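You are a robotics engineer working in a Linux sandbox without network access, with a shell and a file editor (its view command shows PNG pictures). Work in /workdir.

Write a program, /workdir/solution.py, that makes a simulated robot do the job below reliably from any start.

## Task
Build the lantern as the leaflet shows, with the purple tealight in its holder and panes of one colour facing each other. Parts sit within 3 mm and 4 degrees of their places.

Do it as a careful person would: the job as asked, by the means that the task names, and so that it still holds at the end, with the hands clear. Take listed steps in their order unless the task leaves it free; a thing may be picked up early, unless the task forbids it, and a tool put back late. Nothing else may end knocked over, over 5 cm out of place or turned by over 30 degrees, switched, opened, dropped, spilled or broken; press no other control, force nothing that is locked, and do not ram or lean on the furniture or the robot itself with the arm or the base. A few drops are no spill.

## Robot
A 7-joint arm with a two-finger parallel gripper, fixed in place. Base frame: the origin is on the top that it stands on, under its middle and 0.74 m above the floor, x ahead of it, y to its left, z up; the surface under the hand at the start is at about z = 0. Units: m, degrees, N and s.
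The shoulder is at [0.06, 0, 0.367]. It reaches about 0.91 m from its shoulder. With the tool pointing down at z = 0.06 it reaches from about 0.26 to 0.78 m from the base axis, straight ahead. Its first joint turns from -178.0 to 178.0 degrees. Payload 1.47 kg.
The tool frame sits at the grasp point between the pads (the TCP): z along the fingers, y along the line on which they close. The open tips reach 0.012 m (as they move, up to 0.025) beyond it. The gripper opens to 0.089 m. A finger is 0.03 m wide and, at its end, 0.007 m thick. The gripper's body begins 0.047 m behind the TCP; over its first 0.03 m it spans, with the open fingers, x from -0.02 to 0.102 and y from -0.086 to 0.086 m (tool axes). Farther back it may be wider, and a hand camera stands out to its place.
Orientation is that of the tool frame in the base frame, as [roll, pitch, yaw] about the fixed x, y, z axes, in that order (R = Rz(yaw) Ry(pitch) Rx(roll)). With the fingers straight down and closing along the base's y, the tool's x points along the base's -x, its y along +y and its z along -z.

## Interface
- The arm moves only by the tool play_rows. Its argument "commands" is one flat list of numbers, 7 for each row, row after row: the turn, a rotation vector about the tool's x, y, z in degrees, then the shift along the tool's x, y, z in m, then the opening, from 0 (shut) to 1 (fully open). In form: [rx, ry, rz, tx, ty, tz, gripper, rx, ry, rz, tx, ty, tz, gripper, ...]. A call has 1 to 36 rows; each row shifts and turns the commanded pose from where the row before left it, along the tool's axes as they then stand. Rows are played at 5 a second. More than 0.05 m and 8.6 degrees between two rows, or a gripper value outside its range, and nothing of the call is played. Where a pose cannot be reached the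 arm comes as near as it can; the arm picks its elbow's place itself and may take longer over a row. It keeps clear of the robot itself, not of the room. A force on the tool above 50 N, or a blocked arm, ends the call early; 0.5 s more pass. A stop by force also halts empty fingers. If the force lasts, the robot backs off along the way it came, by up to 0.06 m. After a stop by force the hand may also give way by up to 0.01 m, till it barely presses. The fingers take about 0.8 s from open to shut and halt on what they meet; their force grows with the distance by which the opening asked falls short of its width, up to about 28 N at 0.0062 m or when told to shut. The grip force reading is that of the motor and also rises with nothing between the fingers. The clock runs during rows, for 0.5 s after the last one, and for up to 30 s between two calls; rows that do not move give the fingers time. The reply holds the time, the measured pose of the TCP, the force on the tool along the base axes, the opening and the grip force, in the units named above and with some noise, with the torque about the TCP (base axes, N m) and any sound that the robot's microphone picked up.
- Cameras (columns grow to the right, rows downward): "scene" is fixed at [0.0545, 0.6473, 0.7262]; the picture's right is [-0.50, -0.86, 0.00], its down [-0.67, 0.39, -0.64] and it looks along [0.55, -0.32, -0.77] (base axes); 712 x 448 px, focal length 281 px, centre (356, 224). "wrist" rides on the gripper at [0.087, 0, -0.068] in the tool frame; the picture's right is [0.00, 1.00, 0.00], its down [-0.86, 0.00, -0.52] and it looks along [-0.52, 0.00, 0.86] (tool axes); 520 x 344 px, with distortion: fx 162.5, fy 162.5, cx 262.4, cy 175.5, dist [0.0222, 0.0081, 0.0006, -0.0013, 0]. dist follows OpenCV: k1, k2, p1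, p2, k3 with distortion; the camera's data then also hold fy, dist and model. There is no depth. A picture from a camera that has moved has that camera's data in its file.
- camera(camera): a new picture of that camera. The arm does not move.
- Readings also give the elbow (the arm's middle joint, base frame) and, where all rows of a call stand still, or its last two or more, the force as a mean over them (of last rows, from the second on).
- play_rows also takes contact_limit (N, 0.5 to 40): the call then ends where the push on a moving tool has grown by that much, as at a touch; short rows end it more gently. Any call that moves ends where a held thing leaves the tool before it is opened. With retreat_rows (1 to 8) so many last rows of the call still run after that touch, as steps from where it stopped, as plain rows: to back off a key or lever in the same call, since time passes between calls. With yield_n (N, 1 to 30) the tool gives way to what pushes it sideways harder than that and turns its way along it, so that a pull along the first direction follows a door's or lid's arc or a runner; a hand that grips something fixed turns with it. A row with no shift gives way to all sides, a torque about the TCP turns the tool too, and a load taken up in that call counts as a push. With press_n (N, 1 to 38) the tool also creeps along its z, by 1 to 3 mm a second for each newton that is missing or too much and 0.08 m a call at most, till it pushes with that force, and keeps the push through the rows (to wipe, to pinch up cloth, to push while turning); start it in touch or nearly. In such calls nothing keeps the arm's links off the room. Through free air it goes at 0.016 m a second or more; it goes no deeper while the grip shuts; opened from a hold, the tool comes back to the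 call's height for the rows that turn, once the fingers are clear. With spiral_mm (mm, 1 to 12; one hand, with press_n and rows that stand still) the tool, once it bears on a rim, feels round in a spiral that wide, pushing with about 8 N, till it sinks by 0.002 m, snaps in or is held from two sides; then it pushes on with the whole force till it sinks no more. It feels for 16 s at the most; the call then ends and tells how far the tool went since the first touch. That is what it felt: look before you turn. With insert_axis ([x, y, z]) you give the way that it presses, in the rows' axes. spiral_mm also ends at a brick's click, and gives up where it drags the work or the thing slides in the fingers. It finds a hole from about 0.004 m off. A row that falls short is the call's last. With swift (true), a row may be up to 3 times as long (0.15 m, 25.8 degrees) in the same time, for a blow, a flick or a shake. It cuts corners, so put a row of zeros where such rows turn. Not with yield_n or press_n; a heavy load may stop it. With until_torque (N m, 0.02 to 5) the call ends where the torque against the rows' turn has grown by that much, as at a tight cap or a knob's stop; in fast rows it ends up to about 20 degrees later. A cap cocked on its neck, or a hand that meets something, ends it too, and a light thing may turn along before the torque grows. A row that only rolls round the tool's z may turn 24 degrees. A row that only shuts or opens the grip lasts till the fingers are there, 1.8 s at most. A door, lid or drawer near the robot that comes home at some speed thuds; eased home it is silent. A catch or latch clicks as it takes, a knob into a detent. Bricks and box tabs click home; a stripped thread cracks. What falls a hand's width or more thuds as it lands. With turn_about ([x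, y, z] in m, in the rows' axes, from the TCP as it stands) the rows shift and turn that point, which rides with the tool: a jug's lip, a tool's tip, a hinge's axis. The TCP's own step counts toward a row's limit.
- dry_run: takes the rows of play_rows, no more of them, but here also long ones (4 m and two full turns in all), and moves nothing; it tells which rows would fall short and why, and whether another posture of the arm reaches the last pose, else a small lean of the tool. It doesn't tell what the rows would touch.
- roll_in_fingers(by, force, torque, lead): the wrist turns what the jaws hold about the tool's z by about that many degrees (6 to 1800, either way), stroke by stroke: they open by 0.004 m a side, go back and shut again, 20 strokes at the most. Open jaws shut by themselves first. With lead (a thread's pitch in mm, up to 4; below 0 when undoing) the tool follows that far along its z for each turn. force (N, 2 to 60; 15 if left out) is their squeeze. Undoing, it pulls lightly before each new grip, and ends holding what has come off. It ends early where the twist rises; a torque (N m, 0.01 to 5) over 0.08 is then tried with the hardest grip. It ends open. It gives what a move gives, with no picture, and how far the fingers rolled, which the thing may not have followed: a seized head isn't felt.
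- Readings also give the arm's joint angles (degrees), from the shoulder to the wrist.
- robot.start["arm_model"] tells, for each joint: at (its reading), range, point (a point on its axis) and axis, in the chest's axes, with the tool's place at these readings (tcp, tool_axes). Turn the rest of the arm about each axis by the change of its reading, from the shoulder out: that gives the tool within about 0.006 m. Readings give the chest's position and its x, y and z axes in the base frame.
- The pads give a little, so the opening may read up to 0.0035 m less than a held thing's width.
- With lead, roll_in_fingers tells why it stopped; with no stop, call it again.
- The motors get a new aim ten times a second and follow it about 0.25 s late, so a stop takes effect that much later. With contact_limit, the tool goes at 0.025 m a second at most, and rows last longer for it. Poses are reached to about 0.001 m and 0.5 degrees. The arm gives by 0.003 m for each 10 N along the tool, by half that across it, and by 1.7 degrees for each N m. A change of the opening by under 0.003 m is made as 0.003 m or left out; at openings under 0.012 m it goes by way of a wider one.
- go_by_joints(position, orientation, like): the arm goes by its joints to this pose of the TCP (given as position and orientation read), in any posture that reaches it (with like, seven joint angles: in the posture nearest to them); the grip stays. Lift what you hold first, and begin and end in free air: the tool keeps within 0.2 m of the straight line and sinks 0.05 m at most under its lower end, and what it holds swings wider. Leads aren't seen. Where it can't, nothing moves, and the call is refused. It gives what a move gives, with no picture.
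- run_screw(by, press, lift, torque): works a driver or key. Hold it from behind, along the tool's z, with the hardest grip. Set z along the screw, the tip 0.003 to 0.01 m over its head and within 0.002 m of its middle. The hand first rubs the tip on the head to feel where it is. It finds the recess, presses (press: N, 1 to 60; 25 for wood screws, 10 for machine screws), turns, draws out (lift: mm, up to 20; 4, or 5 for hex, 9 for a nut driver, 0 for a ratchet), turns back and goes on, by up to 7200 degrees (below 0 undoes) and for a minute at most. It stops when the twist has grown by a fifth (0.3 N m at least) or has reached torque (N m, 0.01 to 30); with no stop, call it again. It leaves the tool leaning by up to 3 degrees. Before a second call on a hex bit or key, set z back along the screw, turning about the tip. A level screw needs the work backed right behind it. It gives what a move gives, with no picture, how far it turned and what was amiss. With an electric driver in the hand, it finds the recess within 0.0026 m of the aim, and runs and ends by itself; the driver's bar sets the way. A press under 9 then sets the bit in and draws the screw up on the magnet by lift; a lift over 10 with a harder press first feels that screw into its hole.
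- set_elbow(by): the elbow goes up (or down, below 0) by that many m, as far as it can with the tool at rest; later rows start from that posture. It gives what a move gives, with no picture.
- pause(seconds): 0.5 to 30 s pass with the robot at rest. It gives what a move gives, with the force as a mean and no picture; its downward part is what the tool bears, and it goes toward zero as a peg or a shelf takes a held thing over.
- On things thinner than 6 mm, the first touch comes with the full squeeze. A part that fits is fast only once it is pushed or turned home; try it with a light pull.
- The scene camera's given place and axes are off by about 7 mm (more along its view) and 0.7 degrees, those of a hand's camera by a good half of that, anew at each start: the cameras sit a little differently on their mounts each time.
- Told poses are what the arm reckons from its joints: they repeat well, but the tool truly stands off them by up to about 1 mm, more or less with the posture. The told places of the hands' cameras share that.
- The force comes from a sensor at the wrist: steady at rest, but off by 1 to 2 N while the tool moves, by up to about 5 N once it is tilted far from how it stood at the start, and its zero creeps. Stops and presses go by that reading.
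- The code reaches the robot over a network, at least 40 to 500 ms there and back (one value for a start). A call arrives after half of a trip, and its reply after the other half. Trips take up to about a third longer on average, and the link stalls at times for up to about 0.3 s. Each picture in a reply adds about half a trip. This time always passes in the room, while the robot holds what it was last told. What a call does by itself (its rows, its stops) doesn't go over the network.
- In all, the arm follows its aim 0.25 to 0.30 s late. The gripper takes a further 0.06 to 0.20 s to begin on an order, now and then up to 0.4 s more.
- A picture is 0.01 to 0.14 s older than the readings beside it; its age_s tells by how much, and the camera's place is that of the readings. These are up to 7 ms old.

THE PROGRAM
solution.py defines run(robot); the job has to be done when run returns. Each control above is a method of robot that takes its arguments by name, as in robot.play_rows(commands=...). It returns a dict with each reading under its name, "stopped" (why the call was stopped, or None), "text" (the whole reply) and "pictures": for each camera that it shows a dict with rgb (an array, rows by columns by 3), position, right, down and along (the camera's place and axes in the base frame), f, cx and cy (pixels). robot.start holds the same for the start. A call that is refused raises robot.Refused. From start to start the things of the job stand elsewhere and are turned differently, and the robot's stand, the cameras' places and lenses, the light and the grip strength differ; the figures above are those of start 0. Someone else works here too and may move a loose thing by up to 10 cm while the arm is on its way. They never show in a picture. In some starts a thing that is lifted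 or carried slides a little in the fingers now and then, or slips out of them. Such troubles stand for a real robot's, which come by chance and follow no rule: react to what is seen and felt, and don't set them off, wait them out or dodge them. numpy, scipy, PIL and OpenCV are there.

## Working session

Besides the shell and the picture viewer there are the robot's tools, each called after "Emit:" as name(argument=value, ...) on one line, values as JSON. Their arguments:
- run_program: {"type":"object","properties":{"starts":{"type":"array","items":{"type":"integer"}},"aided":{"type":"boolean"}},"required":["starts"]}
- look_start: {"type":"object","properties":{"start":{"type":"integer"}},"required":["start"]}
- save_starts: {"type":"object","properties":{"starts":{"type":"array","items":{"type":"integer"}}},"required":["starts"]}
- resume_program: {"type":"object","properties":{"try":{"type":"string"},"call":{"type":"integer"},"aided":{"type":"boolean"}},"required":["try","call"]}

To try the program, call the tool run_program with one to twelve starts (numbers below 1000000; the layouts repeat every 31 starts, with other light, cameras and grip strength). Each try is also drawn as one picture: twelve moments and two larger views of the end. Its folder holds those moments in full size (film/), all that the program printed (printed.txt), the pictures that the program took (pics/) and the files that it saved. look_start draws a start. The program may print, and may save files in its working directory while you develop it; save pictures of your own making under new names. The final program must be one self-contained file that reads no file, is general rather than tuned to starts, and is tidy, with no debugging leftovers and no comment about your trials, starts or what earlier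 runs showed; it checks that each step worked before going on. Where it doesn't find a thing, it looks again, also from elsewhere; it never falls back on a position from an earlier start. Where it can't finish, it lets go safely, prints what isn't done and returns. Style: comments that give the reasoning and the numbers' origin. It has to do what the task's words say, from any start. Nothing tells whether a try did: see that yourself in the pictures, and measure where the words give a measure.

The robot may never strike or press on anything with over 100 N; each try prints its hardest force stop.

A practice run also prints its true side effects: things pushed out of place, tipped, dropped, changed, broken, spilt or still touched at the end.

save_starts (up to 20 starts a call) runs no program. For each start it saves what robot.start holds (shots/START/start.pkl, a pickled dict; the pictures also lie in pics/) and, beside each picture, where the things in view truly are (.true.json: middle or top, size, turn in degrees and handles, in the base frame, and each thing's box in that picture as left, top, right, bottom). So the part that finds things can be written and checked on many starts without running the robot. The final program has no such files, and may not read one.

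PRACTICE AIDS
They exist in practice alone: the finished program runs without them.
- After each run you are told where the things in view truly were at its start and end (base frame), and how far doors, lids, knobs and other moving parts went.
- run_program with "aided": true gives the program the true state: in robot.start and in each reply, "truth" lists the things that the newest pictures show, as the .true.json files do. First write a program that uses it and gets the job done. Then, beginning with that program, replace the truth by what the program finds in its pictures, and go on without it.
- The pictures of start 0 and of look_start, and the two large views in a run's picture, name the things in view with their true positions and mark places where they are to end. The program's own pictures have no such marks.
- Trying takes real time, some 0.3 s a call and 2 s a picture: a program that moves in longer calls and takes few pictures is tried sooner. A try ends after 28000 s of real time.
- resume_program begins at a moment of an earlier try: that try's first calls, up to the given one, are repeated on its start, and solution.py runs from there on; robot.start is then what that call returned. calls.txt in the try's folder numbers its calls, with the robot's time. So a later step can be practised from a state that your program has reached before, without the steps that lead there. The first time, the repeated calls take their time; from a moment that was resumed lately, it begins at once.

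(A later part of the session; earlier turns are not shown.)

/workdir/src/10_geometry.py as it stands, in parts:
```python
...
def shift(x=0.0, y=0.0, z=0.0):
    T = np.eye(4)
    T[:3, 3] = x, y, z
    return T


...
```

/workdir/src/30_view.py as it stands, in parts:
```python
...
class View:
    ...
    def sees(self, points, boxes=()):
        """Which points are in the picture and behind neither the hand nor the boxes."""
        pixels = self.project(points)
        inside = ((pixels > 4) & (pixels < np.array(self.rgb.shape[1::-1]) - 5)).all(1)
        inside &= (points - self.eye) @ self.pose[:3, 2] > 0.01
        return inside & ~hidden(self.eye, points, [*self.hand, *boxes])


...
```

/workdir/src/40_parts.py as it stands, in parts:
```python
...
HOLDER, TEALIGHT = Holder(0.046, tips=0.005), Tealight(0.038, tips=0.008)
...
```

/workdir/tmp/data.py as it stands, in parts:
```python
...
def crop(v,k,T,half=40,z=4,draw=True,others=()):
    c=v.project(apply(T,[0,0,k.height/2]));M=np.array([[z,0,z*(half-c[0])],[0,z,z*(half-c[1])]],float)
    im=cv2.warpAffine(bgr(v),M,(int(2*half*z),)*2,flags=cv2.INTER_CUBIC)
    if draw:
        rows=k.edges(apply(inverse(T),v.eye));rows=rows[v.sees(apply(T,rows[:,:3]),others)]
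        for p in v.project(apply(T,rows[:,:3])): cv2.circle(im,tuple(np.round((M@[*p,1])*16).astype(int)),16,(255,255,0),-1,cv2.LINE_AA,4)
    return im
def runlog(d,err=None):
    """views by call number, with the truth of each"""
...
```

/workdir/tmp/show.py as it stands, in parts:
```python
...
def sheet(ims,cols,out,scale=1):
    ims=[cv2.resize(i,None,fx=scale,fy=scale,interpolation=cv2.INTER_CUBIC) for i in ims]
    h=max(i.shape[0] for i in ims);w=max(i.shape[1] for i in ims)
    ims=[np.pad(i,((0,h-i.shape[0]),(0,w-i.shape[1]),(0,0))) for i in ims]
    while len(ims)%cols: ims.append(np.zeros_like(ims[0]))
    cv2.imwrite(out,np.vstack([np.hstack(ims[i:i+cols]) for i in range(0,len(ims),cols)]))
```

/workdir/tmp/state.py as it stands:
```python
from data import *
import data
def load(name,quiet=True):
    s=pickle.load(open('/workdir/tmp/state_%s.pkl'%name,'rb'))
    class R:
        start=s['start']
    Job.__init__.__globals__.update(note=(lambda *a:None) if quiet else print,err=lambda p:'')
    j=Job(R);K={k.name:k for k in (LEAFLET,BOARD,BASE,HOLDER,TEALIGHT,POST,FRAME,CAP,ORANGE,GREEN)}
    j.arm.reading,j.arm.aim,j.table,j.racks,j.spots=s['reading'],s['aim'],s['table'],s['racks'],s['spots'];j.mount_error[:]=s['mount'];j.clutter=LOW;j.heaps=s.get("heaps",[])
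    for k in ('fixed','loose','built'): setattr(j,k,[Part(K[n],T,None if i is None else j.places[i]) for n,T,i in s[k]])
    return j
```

Emit:
run_program(starts=[32,36,37,40,41,43,62,64,70,77,71,72], aided=true)

```text
start 32: the program ran to its end; ended at 1125 s after 730 calls; force stops 0; side effects: none; picture: runs/025_start32/film.png
truly, at the start (base frame, m): lantern base middle [0.417, 0.108, 0.013], turned 149.0 degrees; corner post middle [0.754, 0.194, 0.076], turned 43.0 degrees; orange pane middle [0.339, -0.122, 0.062], turned -43.0 degrees; corner post middle [0.715, 0.158, 0.076], turned 133.0 degrees; green pane middle [0.265, -0.201, 0.062], turned -43.0 degrees; corner post middle [0.675, 0.121, 0.076], turned 43.0 degrees; orange pane middle [0.302, -0.162, 0.062], turned -43.0 degrees; corner post middle [0.635, 0.084, 0.076], turned 133.0 degrees; green pane middle [0.229, -0.241, 0.062], turned -43.0 degrees; candle holder middle [0.665, 0.22, 0.016], turned 122.0 degrees; purple tealight middle [0.614, 0.149, 0.017], turned -108.0 degrees; top frame middle [0.192, -0.098, 0.022], turned -133.0 degrees; chimney cap middle [0.636, 0.326, 0.032], turned -19.0 degrees; lantern leaflet middle [0.606, -0.216, 0.133], turned -135.0 degrees; pane board middle [0.23, -0.134, 0.014], turned -133.0 degrees; red t-shirt middle [0.115, -0.337, 0.027], its own corners (two of the hem, then the upper outer ends) [[0.042, -0.373, 0.005], [0.097, -0.209, 0.006], [0.179, -0.31, 0.005], [0.109, -0.361, 0.005]], the middle of its top edge [0.181, -0.309, 0.006], 19% lying open
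truly, at the end (base frame, m): lantern base middle [0.417, 0.108, 0.013], turned 149.0 degrees; corner post middle [0.402, 0.172, 0.075], turned -121.0 degrees; corner post middle [0.481, 0.124, 0.075], turned 149.0 degrees; green pane middle [0.378, 0.133, 0.079], turned 59.0 degrees; corner post middle [0.354, 0.093, 0.075], turned -32.0 degrees; orange pane middle [0.442, 0.147, 0.079], turned -31.0 degrees; corner post middle [0.433, 0.045, 0.075], turned 58.0 degrees; top frame middle [0.418, 0.109, 0.137], turned -32.0 degrees; chimney cap middle [0.418, 0.109, 0.158], turned -25.0 degrees; post board middle [0.632, 0.207, 0.013], turned -137.0 degrees; pane board middle [0.231, -0.133, 0.014], turned -133.0 degrees
Setback: the arm stopped on its way (stopped in row 3: the held thing left the tool; the commanded pose is now the measured one).
Setback: the arm stopped on its way (the held thing left the tool; the commanded pose is now the measured one).
The lantern is built.

start 36: the program did not end by itself; ended at 34 s after 23 calls; force stops 0; side effects: none; picture: runs/025_start36/film.png
truly, at the start (base frame, m): lantern base middle [0.272, -0.051, 0.013], turned 63.0 degrees; corner post middle [0.642, 0.095, 0.076], turned 45.0 degrees; orange pane middle [0.246, -0.237, 0.062], turned -42.0 degrees; corner post middle [0.604, 0.056, 0.076], turned 135.0 degrees; green pane middle [0.173, -0.318, 0.062], turned -42.0 degrees; corner post middle [0.566, 0.018, 0.076], turned 45.0 degrees; orange pane middle [0.21, -0.277, 0.062], turned -42.0 degrees; corner post middle [0.528, -0.02, 0.076], turned 135.0 degrees; green pane middle [0.137, -0.358, 0.062], turned -42.0 degrees; candle holder middle [0.426, 0.128, 0.016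], turned 173.0 degrees; purple tealight middle [0.535, 0.047, 0.017], turned 40.0 degrees; top frame middle [0.098, -0.216, 0.022], turned -132.0 degrees; chimney cap middle [0.594, 0.174, 0.032], turned -54.0 degrees; post board middle [0.52, 0.102, 0.013], turned -135.0 degrees
truly, at the end (base frame, m): lantern base middle [0.272, -0.051, 0.013], turned 63.0 degrees; corner post middle [0.642, 0.095, 0.076], turned 45.0 degrees; orange pane middle [0.246, -0.237, 0.062], turned -42.0 degrees; corner post middle [0.604, 0.056, 0.076], turned 135.0 degrees; green pane middle [0.173, -0.318, 0.062], turned -42.0 degrees; corner post middle [0.566, 0.018, 0.076], turned 45.0 degrees; orange pane middle [0.21, -0.277, 0.062], turned -42.0 degrees; corner post middle [0.528, -0.02, 0.076], turned 135.0 degrees; green pane middle [0.137, -0.358, 0.062], turned -42.0 degrees; top frame middle [0.098, -0.216, 0.022], turned -132.0 degrees; chimney cap middle [0.594, 0.174, 0.032], turned -54.0 degrees; lantern leaflet middle [0.486, -0.312, 0.133], turned -130.0 degrees; pane board middle [0.137, -0.251, 0.014], turned -132.0 degrees; red t-shirt middle [0.009, -0.443, 0.027], its own corners (two of the hem, then the upper outer ends) [[-0.064, -0.479, 0.005], [-0.009, -0.316, 0.006], [0.073, -0.416, 0.005], [0.003, -0.467, 0.005]], the middle of its top edge [0.075, -0.415, 0.006], 19% lying open; plastic tray middle [-0.014, -0.438, 0.018], turned -135.0 degrees

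start 37: the program ran to its end; ended at 1164 s after 641 calls; force stops 0; side effects: none; picture: runs/025_start37/film.png
truly, at the start (base frame, m): lantern base middle [0.35, 0.051, 0.013], turned 1.0 degrees; corner post middle [0.677, 0.201, 0.076], turned 45.0 degrees; orange pane middle [0.3, -0.168, 0.062], turned -44.0 degrees; corner post middle [0.639, 0.162, 0.076], turned 135.0 degrees; green pane middle [0.225, -0.245, 0.062], turned -44.0 degrees; corner post middle [0.601, 0.124, 0.076], turned 45.0 degrees; orange pane middle [0.262, -0.206, 0.062], turned -44.0 degrees; corner post middle [0.563, 0.086, 0.076], turned 135.0 degrees; green pane middle [0.187, -0.284, 0.062], turned -44.0 degrees; candle holder middle [0.667, 0.27, 0.013], turned 42.0 degrees; purple tealight middle [0.537, 0.172, 0.017], turned -176.0 degrees; top frame middle [0.154, -0.14, 0.022], turned -134.0 degrees; chimney cap middle [0.535, 0.288, 0.032], turned -40.0 degrees; post board middle [0.555, 0.208, 0.013], turned -135.0 degrees; lantern leaflet middle [0.553, -0.164, 0.133], turned -135.0 degrees
truly, at the end (base frame, m): lantern base middle [0.35, 0.051, 0.013], turned 1.0 degrees; corner post middle [0.303, 0.096, 0.075], turned -89.0 degrees; orange pane middle [0.35, 0.097, 0.079], turned 1.0 degrees; corner post middle [0.395, 0.098, 0.075], turned -179.0 degrees; corner post middle [0.305, 0.004, 0.075], turned 1.0 degrees; corner post middle [0.397, 0.006, 0.075], turned 91.0 degrees; top frame middle [0.35, 0.052, 0.137], turned -89.0 degrees; chimney cap middle [0.351, 0.052, 0.158], turned -54.0 degrees; post board middle [0.555, 0.208, 0.013], turned -135.0 degrees; lantern leaflet middle [0.553, -0.164, 0.133], turned -135.0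 degrees
The lantern is built.

start 40: the program ran to its end; ended at 1287 s after 710 calls; force stops 0; side effects: none; picture: runs/025_start40/film.png
truly, at the start (base frame, m): lantern base middle [0.342, 0.264, 0.013], turned 148.0 degrees; corner post middle [0.387, 0.621, 0.076], turned 90.0 degrees; orange pane middle [0.389, 0.104, 0.062], turned -8.0 degrees; corner post middle [0.387, 0.567, 0.076], turned -180.0 degrees; green pane middle [0.375, -0.003, 0.062], turned -8.0 degrees; corner post middle [0.387, 0.513, 0.076], turned 90.0 degrees; orange pane middle [0.382, 0.051, 0.062], turned -8.0 degrees; corner post middle [0.387, 0.459, 0.076], turned -180.0 degrees; green pane middle [0.368, -0.056, 0.062], turned -8.0 degrees; candle holder middle [0.173, 0.425, 0.015], turned -34.0 degrees; purple tealight middle [0.291, 0.432, 0.017], turned -51.0 degrees; top frame middle [0.255, 0.038, 0.022], turned -98.0 degrees; chimney cap middle [0.259, 0.519, 0.032], turned -75.0 degrees; lantern leaflet middle [0.572, 0.255, 0.133], turned -92.0 degrees; pane board middle [0.307, 0.032, 0.014], turned -98.0 degrees; red t-shirt middle [0.32, -0.207, 0.027], its own corners (two of the hem, then the upper outer ends) [[0.294, -0.284, 0.005], [0.217, -0.129, 0.006], [0.345, -0.143, 0.005], [0.333, -0.228, 0.005]], the middle of its top edge [0.347, -0.14, 0.006], 19% lying open
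truly, at the end (base frame, m): lantern base middle [0.342, 0.264, 0.013], turned 148.0 degrees; corner post middle [0.278, 0.249, 0.075], turned -32.0 degrees; orange pane middle [0.303, 0.288, 0.079], turned 58.0 degrees; corner post middle [0.327, 0.327, 0.075], turned -122.0 degrees; corner post middle [0.357, 0.201, 0.075], turned 59.0 degrees; corner post middle [0.405, 0.279, 0.075], turned 149.0 degrees; green pane middle [0.366, 0.303, 0.079], turned -31.0 degrees; top frame middle [0.342, 0.265, 0.137], turned -32.0 degrees; chimney cap middle [0.341, 0.264, 0.158], turned -107.0 degrees; lantern leaflet middle [0.572, 0.255, 0.133], turned -92.0 degrees; pane board middle [0.307, 0.031, 0.014], turned -98.0 degrees; post board middle [0.295, 0.54, 0.013], turned -90.0 degrees
Setback: the arm stopped on its way (the held thing left the tool; the commanded pose is now the measured one).
Setback: the arm stopped on its way (stopped in row 3: the held thing left the tool; the commanded pose is now the measured one).
The lantern is built.

start 41: the program ran to its end; ended at 1199 s after 617 calls; force stops 0; side effects: none; picture: runs/025_start41/film.png
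truly, at the start (base frame, m): lantern base middle [0.501, 0.051, 0.013], turned -122.0 degrees; corner post middle [0.784, 0.236, 0.076], turned 45.0 degrees; orange pane middle [0.385, -0.1, 0.062], turned -48.0 degrees; corner post middle [0.745, 0.198, 0.076], turned 135.0 degrees; green pane middle [0.305, -0.172, 0.062], turned -48.0 degrees; corner post middle [0.707, 0.16, 0.076], turned 45.0 degrees; orange pane middle [0.345, -0.136, 0.062], turned -48.0 degrees; corner post middle [0.669, 0.121, 0.076], turned 135.0 degrees; green pane middle [0.265, -0.209, 0.062], turned -48.0 degrees; candle holder middle [0.486, 0.244, 0.012], turned -141.0 degrees; purple tealight middle [0.579, 0.162, 0.015], turned 153.0 degrees; top frame middle [0.24, -0.064, 0.022], turned -138.0 degrees; chimney cap middle [0.691, 0.317, 0.032], turned 174.0 degrees; pane board middle [0.275, -0.102, 0.014], turned -138.0 degrees; lantern leaflet middle [0.628, -0.146, 0.133], turned -132.0 degrees; red t-shirt middle [0.15, -0.302, 0.027], its own corners (two of the hem, then the upper outer ends) [[0.078, -0.338, 0.005], [0.132, -0.174, 0.006], [0.214, -0.275, 0.005], [0.145, -0.326, 0.005]], the middle of its top edge [0.217, -0.274, 0.006], 19% lying open
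truly, at the end (base frame, m): lantern base middle [0.501, 0.051, 0.013], turned -122.0 degrees; corner post middle [0.486, 0.114, 0.075], turned -122.0 degrees; corner post middle [0.564, 0.066, 0.075], turned 148.0 degrees; green pane middle [0.462, 0.076, 0.079], turned 58.0 degrees; corner post middle [0.437, 0.036, 0.075], turned -32.0 degrees; orange pane middle [0.525, 0.089, 0.079], turned -32.0 degrees; corner post middle [0.515, -0.012, 0.075], turned 58.0 degrees; top frame middle [0.5, 0.051, 0.137], turned -122.0 degrees; chimney cap middle [0.5, 0.05, 0.158], turned 157.0 degrees; lantern leaflet middle [0.628, -0.146, 0.133], turned -132.0 degrees; post board middle [0.661, 0.244, 0.013], turned -135.0 degrees; pane board middle [0.275, -0.102, 0.014], turned -138.0 degrees
The lantern is built.

start 43: the program did not end by itself; ended at 24 s after 20 calls; force stops 0; side effects: none; picture: runs/025_start43/film.png
truly, at the start (base frame, m): lantern base middle [0.477, 0.03, 0.013], turned 57.0 degrees; corner post middle [0.759, 0.21, 0.076], turned 46.0 degrees; orange pane middle [0.362, -0.139, 0.062], turned -55.0 degrees; corner post middle [0.721, 0.171, 0.076], turned 136.0 degrees; green pane middle [0.273, -0.201, 0.062], turned -55.0 degrees; corner post middle [0.684, 0.132, 0.076], turned 46.0 degrees; orange pane middle [0.317, -0.17, 0.062], turned -55.0 degrees; corner post middle [0.646, 0.094, 0.076], turned 136.0 degrees; green pane middle [0.229, -0.231, 0.062], turned -55.0 degrees; candle holder middle [0.555, 0.232, 0.016], turned -155.0 degrees; purple tealight middle [0.776, 0.161, 0.014], turned -138.0 degrees; top frame middle [0.223, -0.084, 0.022], turned -145.0 degrees; chimney cap middle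 [0.678, 0.261, 0.032], turned -63.0 degrees; lantern leaflet middle [0.634, -0.154, 0.133], turned -136.0 degrees; pane board middle [0.253, -0.127, 0.014], turned -145.0 degrees
truly, at the end (base frame, m): lantern base middle [0.477, 0.03, 0.013], turned 57.0 degrees; corner post middle [0.759, 0.21, 0.076], turned 46.0 degrees; orange pane middle [0.362, -0.139, 0.062], turned -55.0 degrees; corner post middle [0.721, 0.171, 0.076], turned 136.0 degrees; green pane middle [0.273, -0.201, 0.062], turned -55.0 degrees; corner post middle [0.684, 0.132, 0.076], turned 46.0 degrees; orange pane middle [0.317, -0.17, 0.062], turned -55.0 degrees; corner post middle [0.646, 0.094, 0.076], turned 136.0 degrees; green pane middle [0.229, -0.231, 0.062], turned -55.0 degrees; candle holder middle [0.555, 0.232, 0.016], turned -155.0 degrees; purple tealight middle [0.776, 0.161, 0.014], turned -138.0 degrees; top frame middle [0.223, -0.084, 0.022], turned -145.0 degrees; chimney cap middle [0.678, 0.261, 0.032], turned -63.0 degrees; red t-shirt middle [0.115, -0.337, 0.027], its own corners (two of the hem, then the upper outer ends) [[0.042, -0.373, 0.005], [0.097, -0.209, 0.006], [0.179, -0.31, 0.005], [0.109, -0.361, 0.005]], the middle of its top edge [0.181, -0.309, 0.006], 19% lying open; plastic tray middle [0.092, -0.332, 0.018], turned -135.0 degrees; pane board middle [0.253, -0.127, 0.014], turned -145.0 degrees

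start 62: the program did not end by itself; ended at 40 s after 23 calls; force stops 0; side effects: none; picture: runs/025_start62/film.png
truly, at the start (base frame, m): lantern base middle [0.494, -0.019, 0.013], turned -144.0 degrees; corner post middle [0.748, 0.201, 0.076], turned 45.0 degrees; orange pane middle [0.366, -0.149, 0.062], turned -54.0 degrees; corner post middle [0.71, 0.162, 0.076], turned 135.0 degrees; green pane middle [0.279, -0.213, 0.062], turned -54.0 degrees; corner post middle [0.672, 0.124, 0.076], turned 45.0 degrees; orange pane middle [0.322, -0.181, 0.062], turned -54.0 degrees; corner post middle [0.634, 0.086, 0.076], turned 135.0 degrees; green pane middle [0.235, -0.245, 0.062], turned -54.0 degrees; candle holder middle [0.654, 0.358, 0.012], turned 133.0 degrees; purple tealight middle [0.559, 0.134, 0.017], turned 140.0 degrees; top frame middle [0.225, -0.098, 0.022], turned -144.0 degrees; chimney cap middle [0.632, 0.271, 0.032], turned 45.0 degrees
truly, at the end (base frame, m): lantern base middle [0.494, -0.019, 0.013], turned -144.0 degrees; corner post middle [0.748, 0.201, 0.076], turned 45.0 degrees; orange pane middle [0.366, -0.149, 0.062], turned -54.0 degrees; corner post middle [0.71, 0.162, 0.076], turned 135.0 degrees; green pane middle [0.279, -0.213, 0.062], turned -54.0 degrees; corner post middle [0.672, 0.124, 0.076], turned 45.0 degrees; orange pane middle [0.322, -0.181, 0.062], turned -54.0 degrees; corner post middle [0.634, 0.086, 0.076], turned 135.0 degrees; green pane middle [0.235, -0.245, 0.062], turned -54.0 degrees; candle holder middle [0.654, 0.358, 0.012], turned 133.0 degrees; purple tealight middle [0.559, 0.134, 0.017], turned 140.0 degrees; top frame middle [0.225, -0.098, 0.022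], turned -144.0 degrees; chimney cap middle [0.632, 0.271, 0.032], turned 45.0 degrees; red t-shirt middle [0.115, -0.337, 0.027], its own corners (two of the hem, then the upper outer ends) [[0.042, -0.373, 0.005], [0.097, -0.209, 0.006], [0.179, -0.31, 0.005], [0.109, -0.361, 0.005]], the middle of its top edge [0.181, -0.309, 0.006], 19% lying open; plastic tray middle [0.092, -0.332, 0.018], turned -135.0 degrees; pane board middle [0.256, -0.14, 0.014], turned -144.0 degrees

start 64: the program ran to its end; ended at 1024 s after 688 calls; force stops 0; side effects: none; picture: runs/025_start64/film.png
truly, at the start (base frame, m): lantern base middle [0.275, -0.26, 0.013], turned -114.0 degrees; corner post middle [0.621, -0.387, 0.076], turned 0.0 degrees; orange pane middle [0.104, -0.381, 0.062], turned -95.0 degrees; corner post middle [0.567, -0.387, 0.076], turned 90.0 degrees; green pane middle [-0.004, -0.372, 0.062], turned -95.0 degrees; corner post middle [0.513, -0.387, 0.076], turned 0.0 degrees; orange pane middle [0.05, -0.376, 0.062], turned -95.0 degrees; corner post middle [0.459, -0.387, 0.076], turned 90.0 degrees; green pane middle [-0.057, -0.367, 0.062], turned -95.0 degrees; candle holder middle [0.517, -0.221, 0.016], turned 156.0 degrees; purple tealight middle [0.52, -0.434, 0.014], turned -179.0 degrees; top frame middle [0.033, -0.25, 0.022], turned 175.0 degrees; chimney cap middle [0.664, -0.273, 0.028], turned 72.0 degrees; post board middle [0.54, -0.295, 0.013], turned -180.0 degrees
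truly, at the end (base frame, m): lantern base middle [0.275, -0.26, 0.013], turned -114.0 degrees; corner post middle [0.251, -0.2, 0.075], turned -113.0 degrees; corner post middle [0.336, -0.237, 0.075], turned 156.0 degrees; green pane middle [0.233, -0.243, 0.079], turned -114.0 degrees; corner post middle [0.214, -0.284, 0.075], turned -24.0 degrees; orange pane middle [0.257, -0.304, 0.079], turned -24.0 degrees; corner post middle [0.299, -0.321, 0.075], turned 66.0 degrees; top frame middle [0.276, -0.261, 0.137], turned -114.0 degrees; chimney cap middle [0.276, -0.26, 0.158], turned 17.0 degrees; pane board middle [0.028, -0.302, 0.014], turned 175.0 degrees; lantern leaflet middle [0.295, -0.575, 0.133], turned 180.0 degrees; post board middle [0.54, -0.295, 0.013], turned -180.0 degrees
Setback: the green pane is not seen in its place.
The lantern is built.

start 70: the program ran to its end; ended at 993 s after 612 calls; force stops 0; side effects: none; picture: runs/025_start70/film.png
truly, at the start (base frame, m): lantern base middle [0.3, 0.276, 0.013], turned 47.0 degrees; corner post middle [0.387, 0.621, 0.076], turned 90.0 degrees; orange pane middle [0.357, 0.104, 0.062], turned -1.0 degrees; corner post middle [0.387, 0.567, 0.076], turned -180.0 degrees; green pane middle [0.356, -0.004, 0.062], turned -1.0 degrees; corner post middle [0.387, 0.513, 0.076], turned 90.0 degrees; orange pane middle [0.356, 0.05, 0.062], turned -1.0 degrees; corner post middle [0.387, 0.459, 0.076], turned -180.0 degrees; green pane middle [0.355, -0.058, 0.062], turned -1.0 degrees; candle holder middle [0.217, 0.476, 0.016], turned 90.0 degrees; purple tealight middle [0.304, 0.502, 0.017], turned -64.0 degrees; top frame middle [0.232, 0.023, 0.022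], turned -91.0 degrees; chimney cap middle [0.268, 0.627, 0.032], turned 166.0 degrees; lantern leaflet middle [0.553, 0.297, 0.133], turned -89.0 degrees; pane board middle [0.284, 0.023, 0.014], turned -91.0 degrees
truly, at the end (base frame, m): lantern base middle [0.3, 0.276, 0.013], turned 47.0 degrees; corner post middle [0.235, 0.274, 0.075], turned -43.0 degrees; orange pane middle [0.334, 0.244, 0.079], turned 47.0 degrees; corner post middle [0.298, 0.341, 0.075], turned -133.0 degrees; corner post middle [0.302, 0.211, 0.075], turned 47.0 degrees; orange pane middle [0.267, 0.307, 0.079], turned 48.0 degrees; corner post middle [0.365, 0.279, 0.075], turned 137.0 degrees; green pane middle [0.268, 0.243, 0.079], turned 137.0 degrees; top frame middle [0.3, 0.277, 0.137], turned -43.0 degrees; chimney cap middle [0.301, 0.276, 0.158], turned 138.0 degrees; post board middle [0.295, 0.54, 0.013], turned -90.0 degrees; lantern leaflet middle [0.553, 0.297, 0.133], turned -89.0 degrees; pane board middle [0.283, 0.024, 0.014], turned -91.0 degrees
The lantern is built.

start 77: the program ran to its end; ended at 1015 s after 660 calls; force stops 0; side effects: none; picture: runs/025_start77/film.png
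truly, at the start (base frame, m): lantern base middle [0.326, 0.289, 0.013], turned -153.0 degrees; corner post middle [0.395, 0.618, 0.076], turned 82.0 degrees; orange pane middle [0.367, 0.106, 0.062], turned -1.0 degrees; corner post middle [0.387, 0.564, 0.076], turned 172.0 degrees; green pane middle [0.366, -0.002, 0.062], turned -1.0 degrees; corner post middle [0.38, 0.511, 0.076], turned 82.0 degrees; orange pane middle [0.366, 0.052, 0.062], turned -1.0 degrees; corner post middle [0.373, 0.457, 0.076], turned 172.0 degrees; green pane middle [0.365, -0.056, 0.062], turned -1.0 degrees; candle holder middle [0.342, 0.591, 0.016], turned 159.0 degrees; purple tealight middle [0.25, 0.556, 0.017], turned -58.0 degrees; top frame middle [0.242, 0.025, 0.022], turned -91.0 degrees; chimney cap middle [0.227, 0.658, 0.032], turned -124.0 degrees; lantern leaflet middle [0.574, 0.254, 0.133], turned -92.0 degrees; pane board middle [0.294, 0.024, 0.014], turned -91.0 degrees; red t-shirt middle [0.32, -0.207, 0.027], its own corners (two of the hem, then the upper outer ends) [[0.294, -0.284, 0.005], [0.217, -0.129, 0.006], [0.345, -0.143, 0.005], [0.333, -0.228, 0.005]], the middle of its top edge [0.347, -0.14, 0.006], 19% lying open
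truly, at the end (base frame, m): lantern base middle [0.326, 0.289, 0.013], turned -153.0 degrees; corner post middle [0.264, 0.31, 0.075], turned -63.0 degrees; corner post middle [0.346, 0.351, 0.075], turned -153.0 degrees; green pane middle [0.285, 0.268, 0.079], turned 117.0 degrees; corner post middle [0.306, 0.228, 0.075], turned 27.0 degrees; orange pane middle [0.305, 0.331, 0.079], turned 27.0 degrees; corner post middle [0.388, 0.269, 0.075], turned 117.0 degrees; top frame middle [0.327, 0.289, 0.137], turned -153.0 degrees; chimney cap middle [0.326, 0.289, 0.158], turned -156.0 degrees; lantern leaflet middle [0.574, 0.254, 0.133], turned -92.0 degrees; post board middle [0.293, 0.55, 0.013], turned -98.0 degrees; pane board middle [0.293, 0.025, 0.014], turned -90.0 degrees
The lantern is built.

start 71: the program ran to its end; ended at 1086 s after 620 calls; force stops 0; side effects: none; picture: runs/025_start71/film.png
truly, at the start (base frame, m): lantern base middle [0.342, 0.264, 0.013], turned 148.0 degrees; corner post middle [0.387, 0.621, 0.076], turned 90.0 degrees; orange pane middle [0.389, 0.104, 0.062], turned -8.0 degrees; corner post middle [0.387, 0.567, 0.076], turned -180.0 degrees; green pane middle [0.375, -0.003, 0.062], turned -8.0 degrees; corner post middle [0.387, 0.513, 0.076], turned 90.0 degrees; orange pane middle [0.382, 0.051, 0.062], turned -8.0 degrees; corner post middle [0.387, 0.459, 0.076], turned -180.0 degrees; green pane middle [0.368, -0.056, 0.062], turned -8.0 degrees; candle holder middle [0.173, 0.425, 0.015], turned -34.0 degrees; purple tealight middle [0.291, 0.432, 0.017], turned -51.0 degrees; top frame middle [0.255, 0.038, 0.022], turned -98.0 degrees; chimney cap middle [0.259, 0.519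, 0.032], turned -75.0 degrees; lantern leaflet middle [0.572, 0.255, 0.133], turned -92.0 degrees; pane board middle [0.307, 0.032, 0.014], turned -98.0 degrees
truly, at the end (base frame, m): lantern base middle [0.342, 0.264, 0.013], turned 148.0 degrees; corner post middle [0.278, 0.25, 0.075], turned -32.0 degrees; corner post middle [0.327, 0.328, 0.075], turned -122.0 degrees; corner post middle [0.357, 0.201, 0.075], turned 58.0 degrees; orange pane middle [0.303, 0.289, 0.079], turned 58.0 degrees; corner post middle [0.405, 0.279, 0.075], turned 148.0 degrees; top frame middle [0.341, 0.266, 0.137], turned -32.0 degrees; chimney cap middle [0.342, 0.265, 0.158], turned -107.0 degrees; lantern leaflet middle [0.572, 0.255, 0.133], turned -92.0 degrees; pane board middle [0.307, 0.032, 0.014], turned -98.0 degrees; post board middle [0.295, 0.54, 0.013], turned -90.0 degrees
The lantern is built.

start 72: the program ran to its end; ended at 966 s after 601 calls; force stops 0; side effects: none; picture: runs/025_start72/film.png
truly, at the start (base frame, m): lantern base middle [0.501, 0.051, 0.013], turned -122.0 degrees; corner post middle [0.784, 0.236, 0.076], turned 45.0 degrees; orange pane middle [0.385, -0.1, 0.062], turned -48.0 degrees; corner post middle [0.745, 0.198, 0.076], turned 135.0 degrees; green pane middle [0.305, -0.172, 0.062], turned -48.0 degrees; corner post middle [0.707, 0.16, 0.076], turned 45.0 degrees; orange pane middle [0.345, -0.136, 0.062], turned -48.0 degrees; corner post middle [0.669, 0.121, 0.076], turned 135.0 degrees; green pane middle [0.265, -0.209, 0.062], turned -48.0 degrees; candle holder middle [0.486, 0.244, 0.012], turned -141.0 degrees; purple tealight middle [0.579, 0.162, 0.015], turned 153.0 degrees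; top frame middle [0.24, -0.064, 0.022], turned -138.0 degrees; chimney cap middle [0.691, 0.317, 0.032], turned 174.0 degrees; lantern leaflet middle [0.628, -0.146, 0.133], turned -132.0 degrees; pane board middle [0.275, -0.102, 0.014], turned -138.0 degrees
truly, at the end (base frame, m): lantern base middle [0.501, 0.051, 0.013], turned -122.0 degrees; corner post middle [0.486, 0.114, 0.075], turned -122.0 degrees; orange pane middle [0.524, 0.09, 0.079], turned -32.0 degrees; corner post middle [0.564, 0.065, 0.075], turned 148.0 degrees; green pane middle [0.461, 0.075, 0.079], turned 58.0 degrees; corner post middle [0.437, 0.036, 0.075], turned -32.0 degrees; corner post middle [0.515, -0.013, 0.075], turned 58.0 degrees; top frame middle [0.501, 0.051, 0.137], turned 148.0 degrees; chimney cap middle [0.501, 0.05, 0.158], turned 157.0 degrees; post board middle [0.661, 0.244, 0.013], turned -135.0 degrees; lantern leaflet middle [0.628, -0.146, 0.133], turned -132.0 degrees; pane board middle [0.275, -0.102, 0.014], turned -138.0 degrees
The lantern is built.
```

```bash
cd /workdir/runs; for s in 36 43 62; do ls 025_start$s; cat 025_start$s/printed.txt; tail -2 025_start$s/calls.txt | cut -c1-200; done; free -m; dmesg 2>/dev/null | tail -8 | cut -c1-220; grep -h cpu 025*/notes.txt
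```

```text
calls.txt
film
film.png
pics
printed.txt
solution.py
22 33.8 s go_by_joints
23 33.9 s camera
calls.txt
film
film.png
pics
printed.txt
solution.py
19 24.3 s go_by_joints
20 24.3 s camera
calls.txt
film
film.png
pics
printed.txt
solution.py
22 39.3 s go_by_joints
23 39.7 s camera
               total        used        free      shared  buff/cache   available
Mem:            3984         340        3318          13         554        3644
Swap:              0           0           0
730 cpu 154.25
641 cpu 99.18
710 cpu 179.03
617 cpu 101.46
688 cpu 123.30
612 cpu 94.74
620 cpu 95.17
601 cpu 97.75
660 cpu 95.58
```

```bash
cd /workdir/runs && grep -B14 -A22 SETBACK 025_start64/notes.txt | cut -c1-150; cat ../tmp/endcheck.py; cd ../tmp; python endcheck.py '025_*' 2>&1 | tail -12
```

```text
437 pick green pane tool lean 1.56 in part 0.00 at target 0.06 drop 0.00
442   expect [-0.0 -0.2 -0.0] 0.63
449   gripped 2.80 [0.1 -0.3 -0.0] [0.1 -0.1 -0.0] [-0.3 -0.2 -0.7 -0.2 0.1 0.2]
450   drawn 0 [-0.4 -0.2 -1.2 0.3 -0.7 0.0]
451   drawn 0 [0.2 -0.1 -1.1 0.1 0.1 0.0]
458   lantern moved [-0.2 0.1 0.0] 0.18 0.79 <0 -1 0 L0/0 y0.6>
458   tops [-0.1 0.1] [-0.2 -0.0]
465   try 0 0 height 0.50 [0.3 -0.3 0.7]
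476   lantern moved [-0.0 -0.1 0.1] 0.00 0.94 <0 -1 0 L0/0 y0.4>
476   sits green pane 0.17 <0 0 -1 L0/0 y0.4>
476   sits post 0.81 [0.6 0.3 130.0] <0 -1 0 L0/0 y-179.6>
476   sits post 0.72 [-0.0 0.3 130.0] <0 0 0 L0/0 y-179.6>
476   sits post 0.87 [0.1 -0.5 130.0] <1 0 0 L0/0 y179.5>
476   sits post 0.81 [-0.3 -0.2 130.0] <0 -1 0 L0/0 y179.3>
476 SETBACK the green pane is not seen in its place
495 found base 0.21/<0 -1 0 L0/0 y0.4>
495   lantern moved [-0.0 0.2 0.0] 0.02 0.93 <0 -1 0 L0/0 y0.4>
495 found fixed 0.16/<1 24 4 L0/0 y-0.1> 0.55/<1 0 -8 L0/0 y0.0> 0.35/<0 0 -10 L0/0 y-0.3>
495 found cap 0.2629413 <0 -1 1 L14/15>
495 found top frame 0.22591937 <0 -1 -1 L1/0 y-0.1>
495 found green pane 0.3027824 <0 -1 -1 L0/2 y-0.3>
495 found green pane 0.06726646 <-10 -42 -1 L0/2 y-0.3>
502   lantern moved [-0.1 0.2 -0.0] 0.05 0.93 <0 -1 0 L0/0 y0.5>
502   sits green pane 0.65 <0 1 -1 L0/0 y0.5>
502   sits post 0.85 [0.8 0.6 130.0] <0 -1 0 L0/0 y-179.5>
502   sits post 0.46 [3.5 5.0 129.8] <-2 -1 0 L3/0 y-179.6>
502   sits post 0.92 [0.4 -0.8 130.0] <1 0 0 L0/0 y179.5>
502   sits post 0.73 [-0.8 -1.0 130.0] <0 -1 0 L1/0 y179.5>
502 found cap 0.2629413 <0 -1 1 L14/15>
502 found top frame 0.22591937 <0 -1 -1 L1/0 y-0.1>
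502 found green pane 0.3027824 <0 -1 -1 L0/2 y-0.3>
502 pinch post 0
516 pinch post 1
534   lantern moved [0.1 -0.3 0.0] -0.06 0.93 <0 -1 0 L0/0 y0.4>
534   sits post 0.82 [0.7 0.1 130.0] <0 -1 0 L0/0 y-179.5>
534   sits post 0.72 [0.2 0.3 130.0] <0 0 0 L0/0 y179.4>
534   sits post 0.93 [0.0 -0.6 130.0] <1 0 0 L0/0 y179.5>
from data import *
for d in sorted(glob.glob('/workdir/runs/'+sys.argv[1]+'_*')):
    if not os.path.exists(d+'/log.pkl'): continue
    L=pickle.load(open(d+'/log.pkl','rb'));T=[r['truth'] for n,k,r in L if isinstance(r,dict) and n=='camera' and 'truth' in r]
    if not T: continue
    B=[tpose(t) for tr in T for t in tr if t['name']=='lantern base'][-1];best=None
    for q in (0,90):
        rows=[]
        for pl in leaflet_places():
            S=B@turn(z=q)@pl.pose;m=apply(S,(0,0,pl.kind.middle));got=None
            for tr in T[::-1]:
                c=[t for t in tr if KIND.get(t['name']) is pl.kind and np.linalg.norm(t['centre']-m)<.02]
                if c: got=c[0];break
            if not got: rows.append((99,99,pl.kind.name));continue
            tilt=min(got['tilt'],180-got['tilt']) if pl.kind.flip is not None else got['tilt']
            y=0 if pl.kind.alike is ALL_ROUND else abs(wrap(got['yaw']-bearing(S[:3,0]),90))
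            rows.append((np.linalg.norm(got['centre']-m)*1000,max(tilt,y),pl.kind.name[:3]+('^' if got['tilt']>90 else '')))
        if best is None or sum(r[0] for r in rows)<sum(r[0] for r in best): best=rows
    print(d[-11:],' '.join('%s %.1f/%.0f'%(n,a,b) for a,b,n in best))
```

```bash
cd /workdir/tmp && sed -i "s#if not os.path.exists(d+'/log.pkl'): continue#if not os.path.exists(d+'/log.00'): continue#; s#L=pickle.load(open(d+'/log.pkl','rb'))#L=loadlog(d)#" endcheck.py && python endcheck.py 025; cat show.py; cat > t2.py <<'E'
from state import *
j=load('023_start41_30');V,e,L=runlog('/workdir/runs/023_start41',j.mount_error)
T=shift(.545,.125,0)
ims=[crop(v,TEALIGHT,T,30,3,False) for k,v in V.items() if v.sees(np.array([[.545,.125,.015]]))[0]]
print(list(V),len(ims))
sheet(ims,'/workdir/tmp/o.png',7)
E
python t2.py
```

```text
025_start32 hol 1.0/0 tea 1.5/0 pos 0.7/1 pos 0.3/1 pos 0.9/0 pos 1.1/0 ora 1.0/0 ora 1.5/0 gre 0.8/1 gre 1.5/0 top 1.5/1 cap 1.4/0
025_start37 hol 0.0/0 tea 0.5/0 pos 0.3/0 pos 0.3/0 pos 0.3/0 pos 0.3/0 ora 0.9/0 ora 1.3/0 gre 0.5/0 gre 1.3/1 top 1.1/0 cap 1.4/0
025_start40 hol 1.0/0 tea 1.1/0 pos 0.5/1 pos 0.5/1 pos 0.5/0 pos 0.7/0 ora 1.2/1 ora 0.6/0 gre 0.6/1 gre 1.2/0 top 1.1/0 cap 1.0/0
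025_start41 hol 1.0/0 tea 1.1/0 pos 0.5/0 pos 0.5/0 pos 0.7/0 pos 0.7/0 ora 1.2/0 ora 0.6/0 gre 0.8/0 gre 0.6/0 top 1.1/0 cap 1.4/0
025_start64 hol 0.0/0 tea 0.5/0 pos 0.4/0 pos 1.0/1 pos 0.7/0 pos 0.7/0 ora 1.2/0 ora 2.2/0 gre 1.8/0 gre 1.4/1 top 1.5/0 cap 1.0/0
025_start70 hol 0.0/0 tea 0.5/0 pos 0.3/0 pos 0.3/0 pos 0.3/0 pos 0.7/0 ora 0.9/1 ora 0.9/0 gre 1.0/0 gre 0.9/0 top 1.1/0 cap 1.0/0
025_start71 hol 1.0/0 tea 0.5/0 pos 0.5/1 pos 0.5/0 pos 0.7/1 pos 0.9/1 ora 0.6/0 ora 0.8/0 gre 1.3/0 gre 1.3/0 top 2.3/0 cap 1.0/0
025_start72 hol 1.4/0 tea 1.5/0 pos 0.7/0 pos 0.5/0 pos 0.7/0 pos 0.9/0 ora 1.5/0 ora 1.3/0 gre 1.2/0 gre 1.2/0 top 0.5/0 cap 1.0/0
025_start77 hol 1.0/0 tea 0.5/0 pos 0.9/0 pos 0.2/0 pos 0.2/0 pos 0.9/0 ora 1.2/0 ora 1.1/0 gre 0.5/0 gre 0.5/0 top 1.1/0 cap 0.0/0
import sys,cv2,numpy as np,pickle
def sheet(ims,cols,out,scale=1):
    ims=[cv2.resize(i,None,fx=scale,fy=scale,interpolation=cv2.INTER_CUBIC) for i in ims]
    h=max(i.shape[0] for i in ims);w=max(i.shape[1] for i in ims)
    ims=[np.pad(i,((0,h-i.shape[0]),(0,w-i.shape[1]),(0,0))) for i in ims]
    while len(ims)%cols: ims.append(np.zeros_like(ims[0]))
    cv2.imwrite(out,np.vstack([np.hstack(ims[i:i+cols]) for i in range(0,len(ims),cols)]))
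[2, 7, 13, 15, 17, 20, 22, 24, 26, 29, 31, 33, 36, 41, 44, 46, 49, 51, 53, 55, 58, 60, 62, 64, 66, 68, 70, 72] 26Traceback (most recent call last):
  File "/workdir/tmp/t2.py", line 6, in <module>
    sheet(ims,'/workdir/tmp/o.png',7)
    ~~~~~^^^^^^^^^^^^^^^^^^^^^^^^^^^^
  File "/workdir/tmp/show.py", line 6, in sheet
    while len(ims)%cols: ims.append(np.zeros_like(ims[0]))
          ~~~~~~~~^~~~~
TypeError: unsupported operand type(s) for %: 'int' and 'str'
```

```bash
cd /workdir/tmp && sed -i "s#sheet(ims,'/workdir/tmp/o.png',7)#sheet(ims[2:11]+ims[-5:],7,'/workdir/tmp/o.png')#" t2.py && python t2.py >/dev/null
```

```text
(no output)
```

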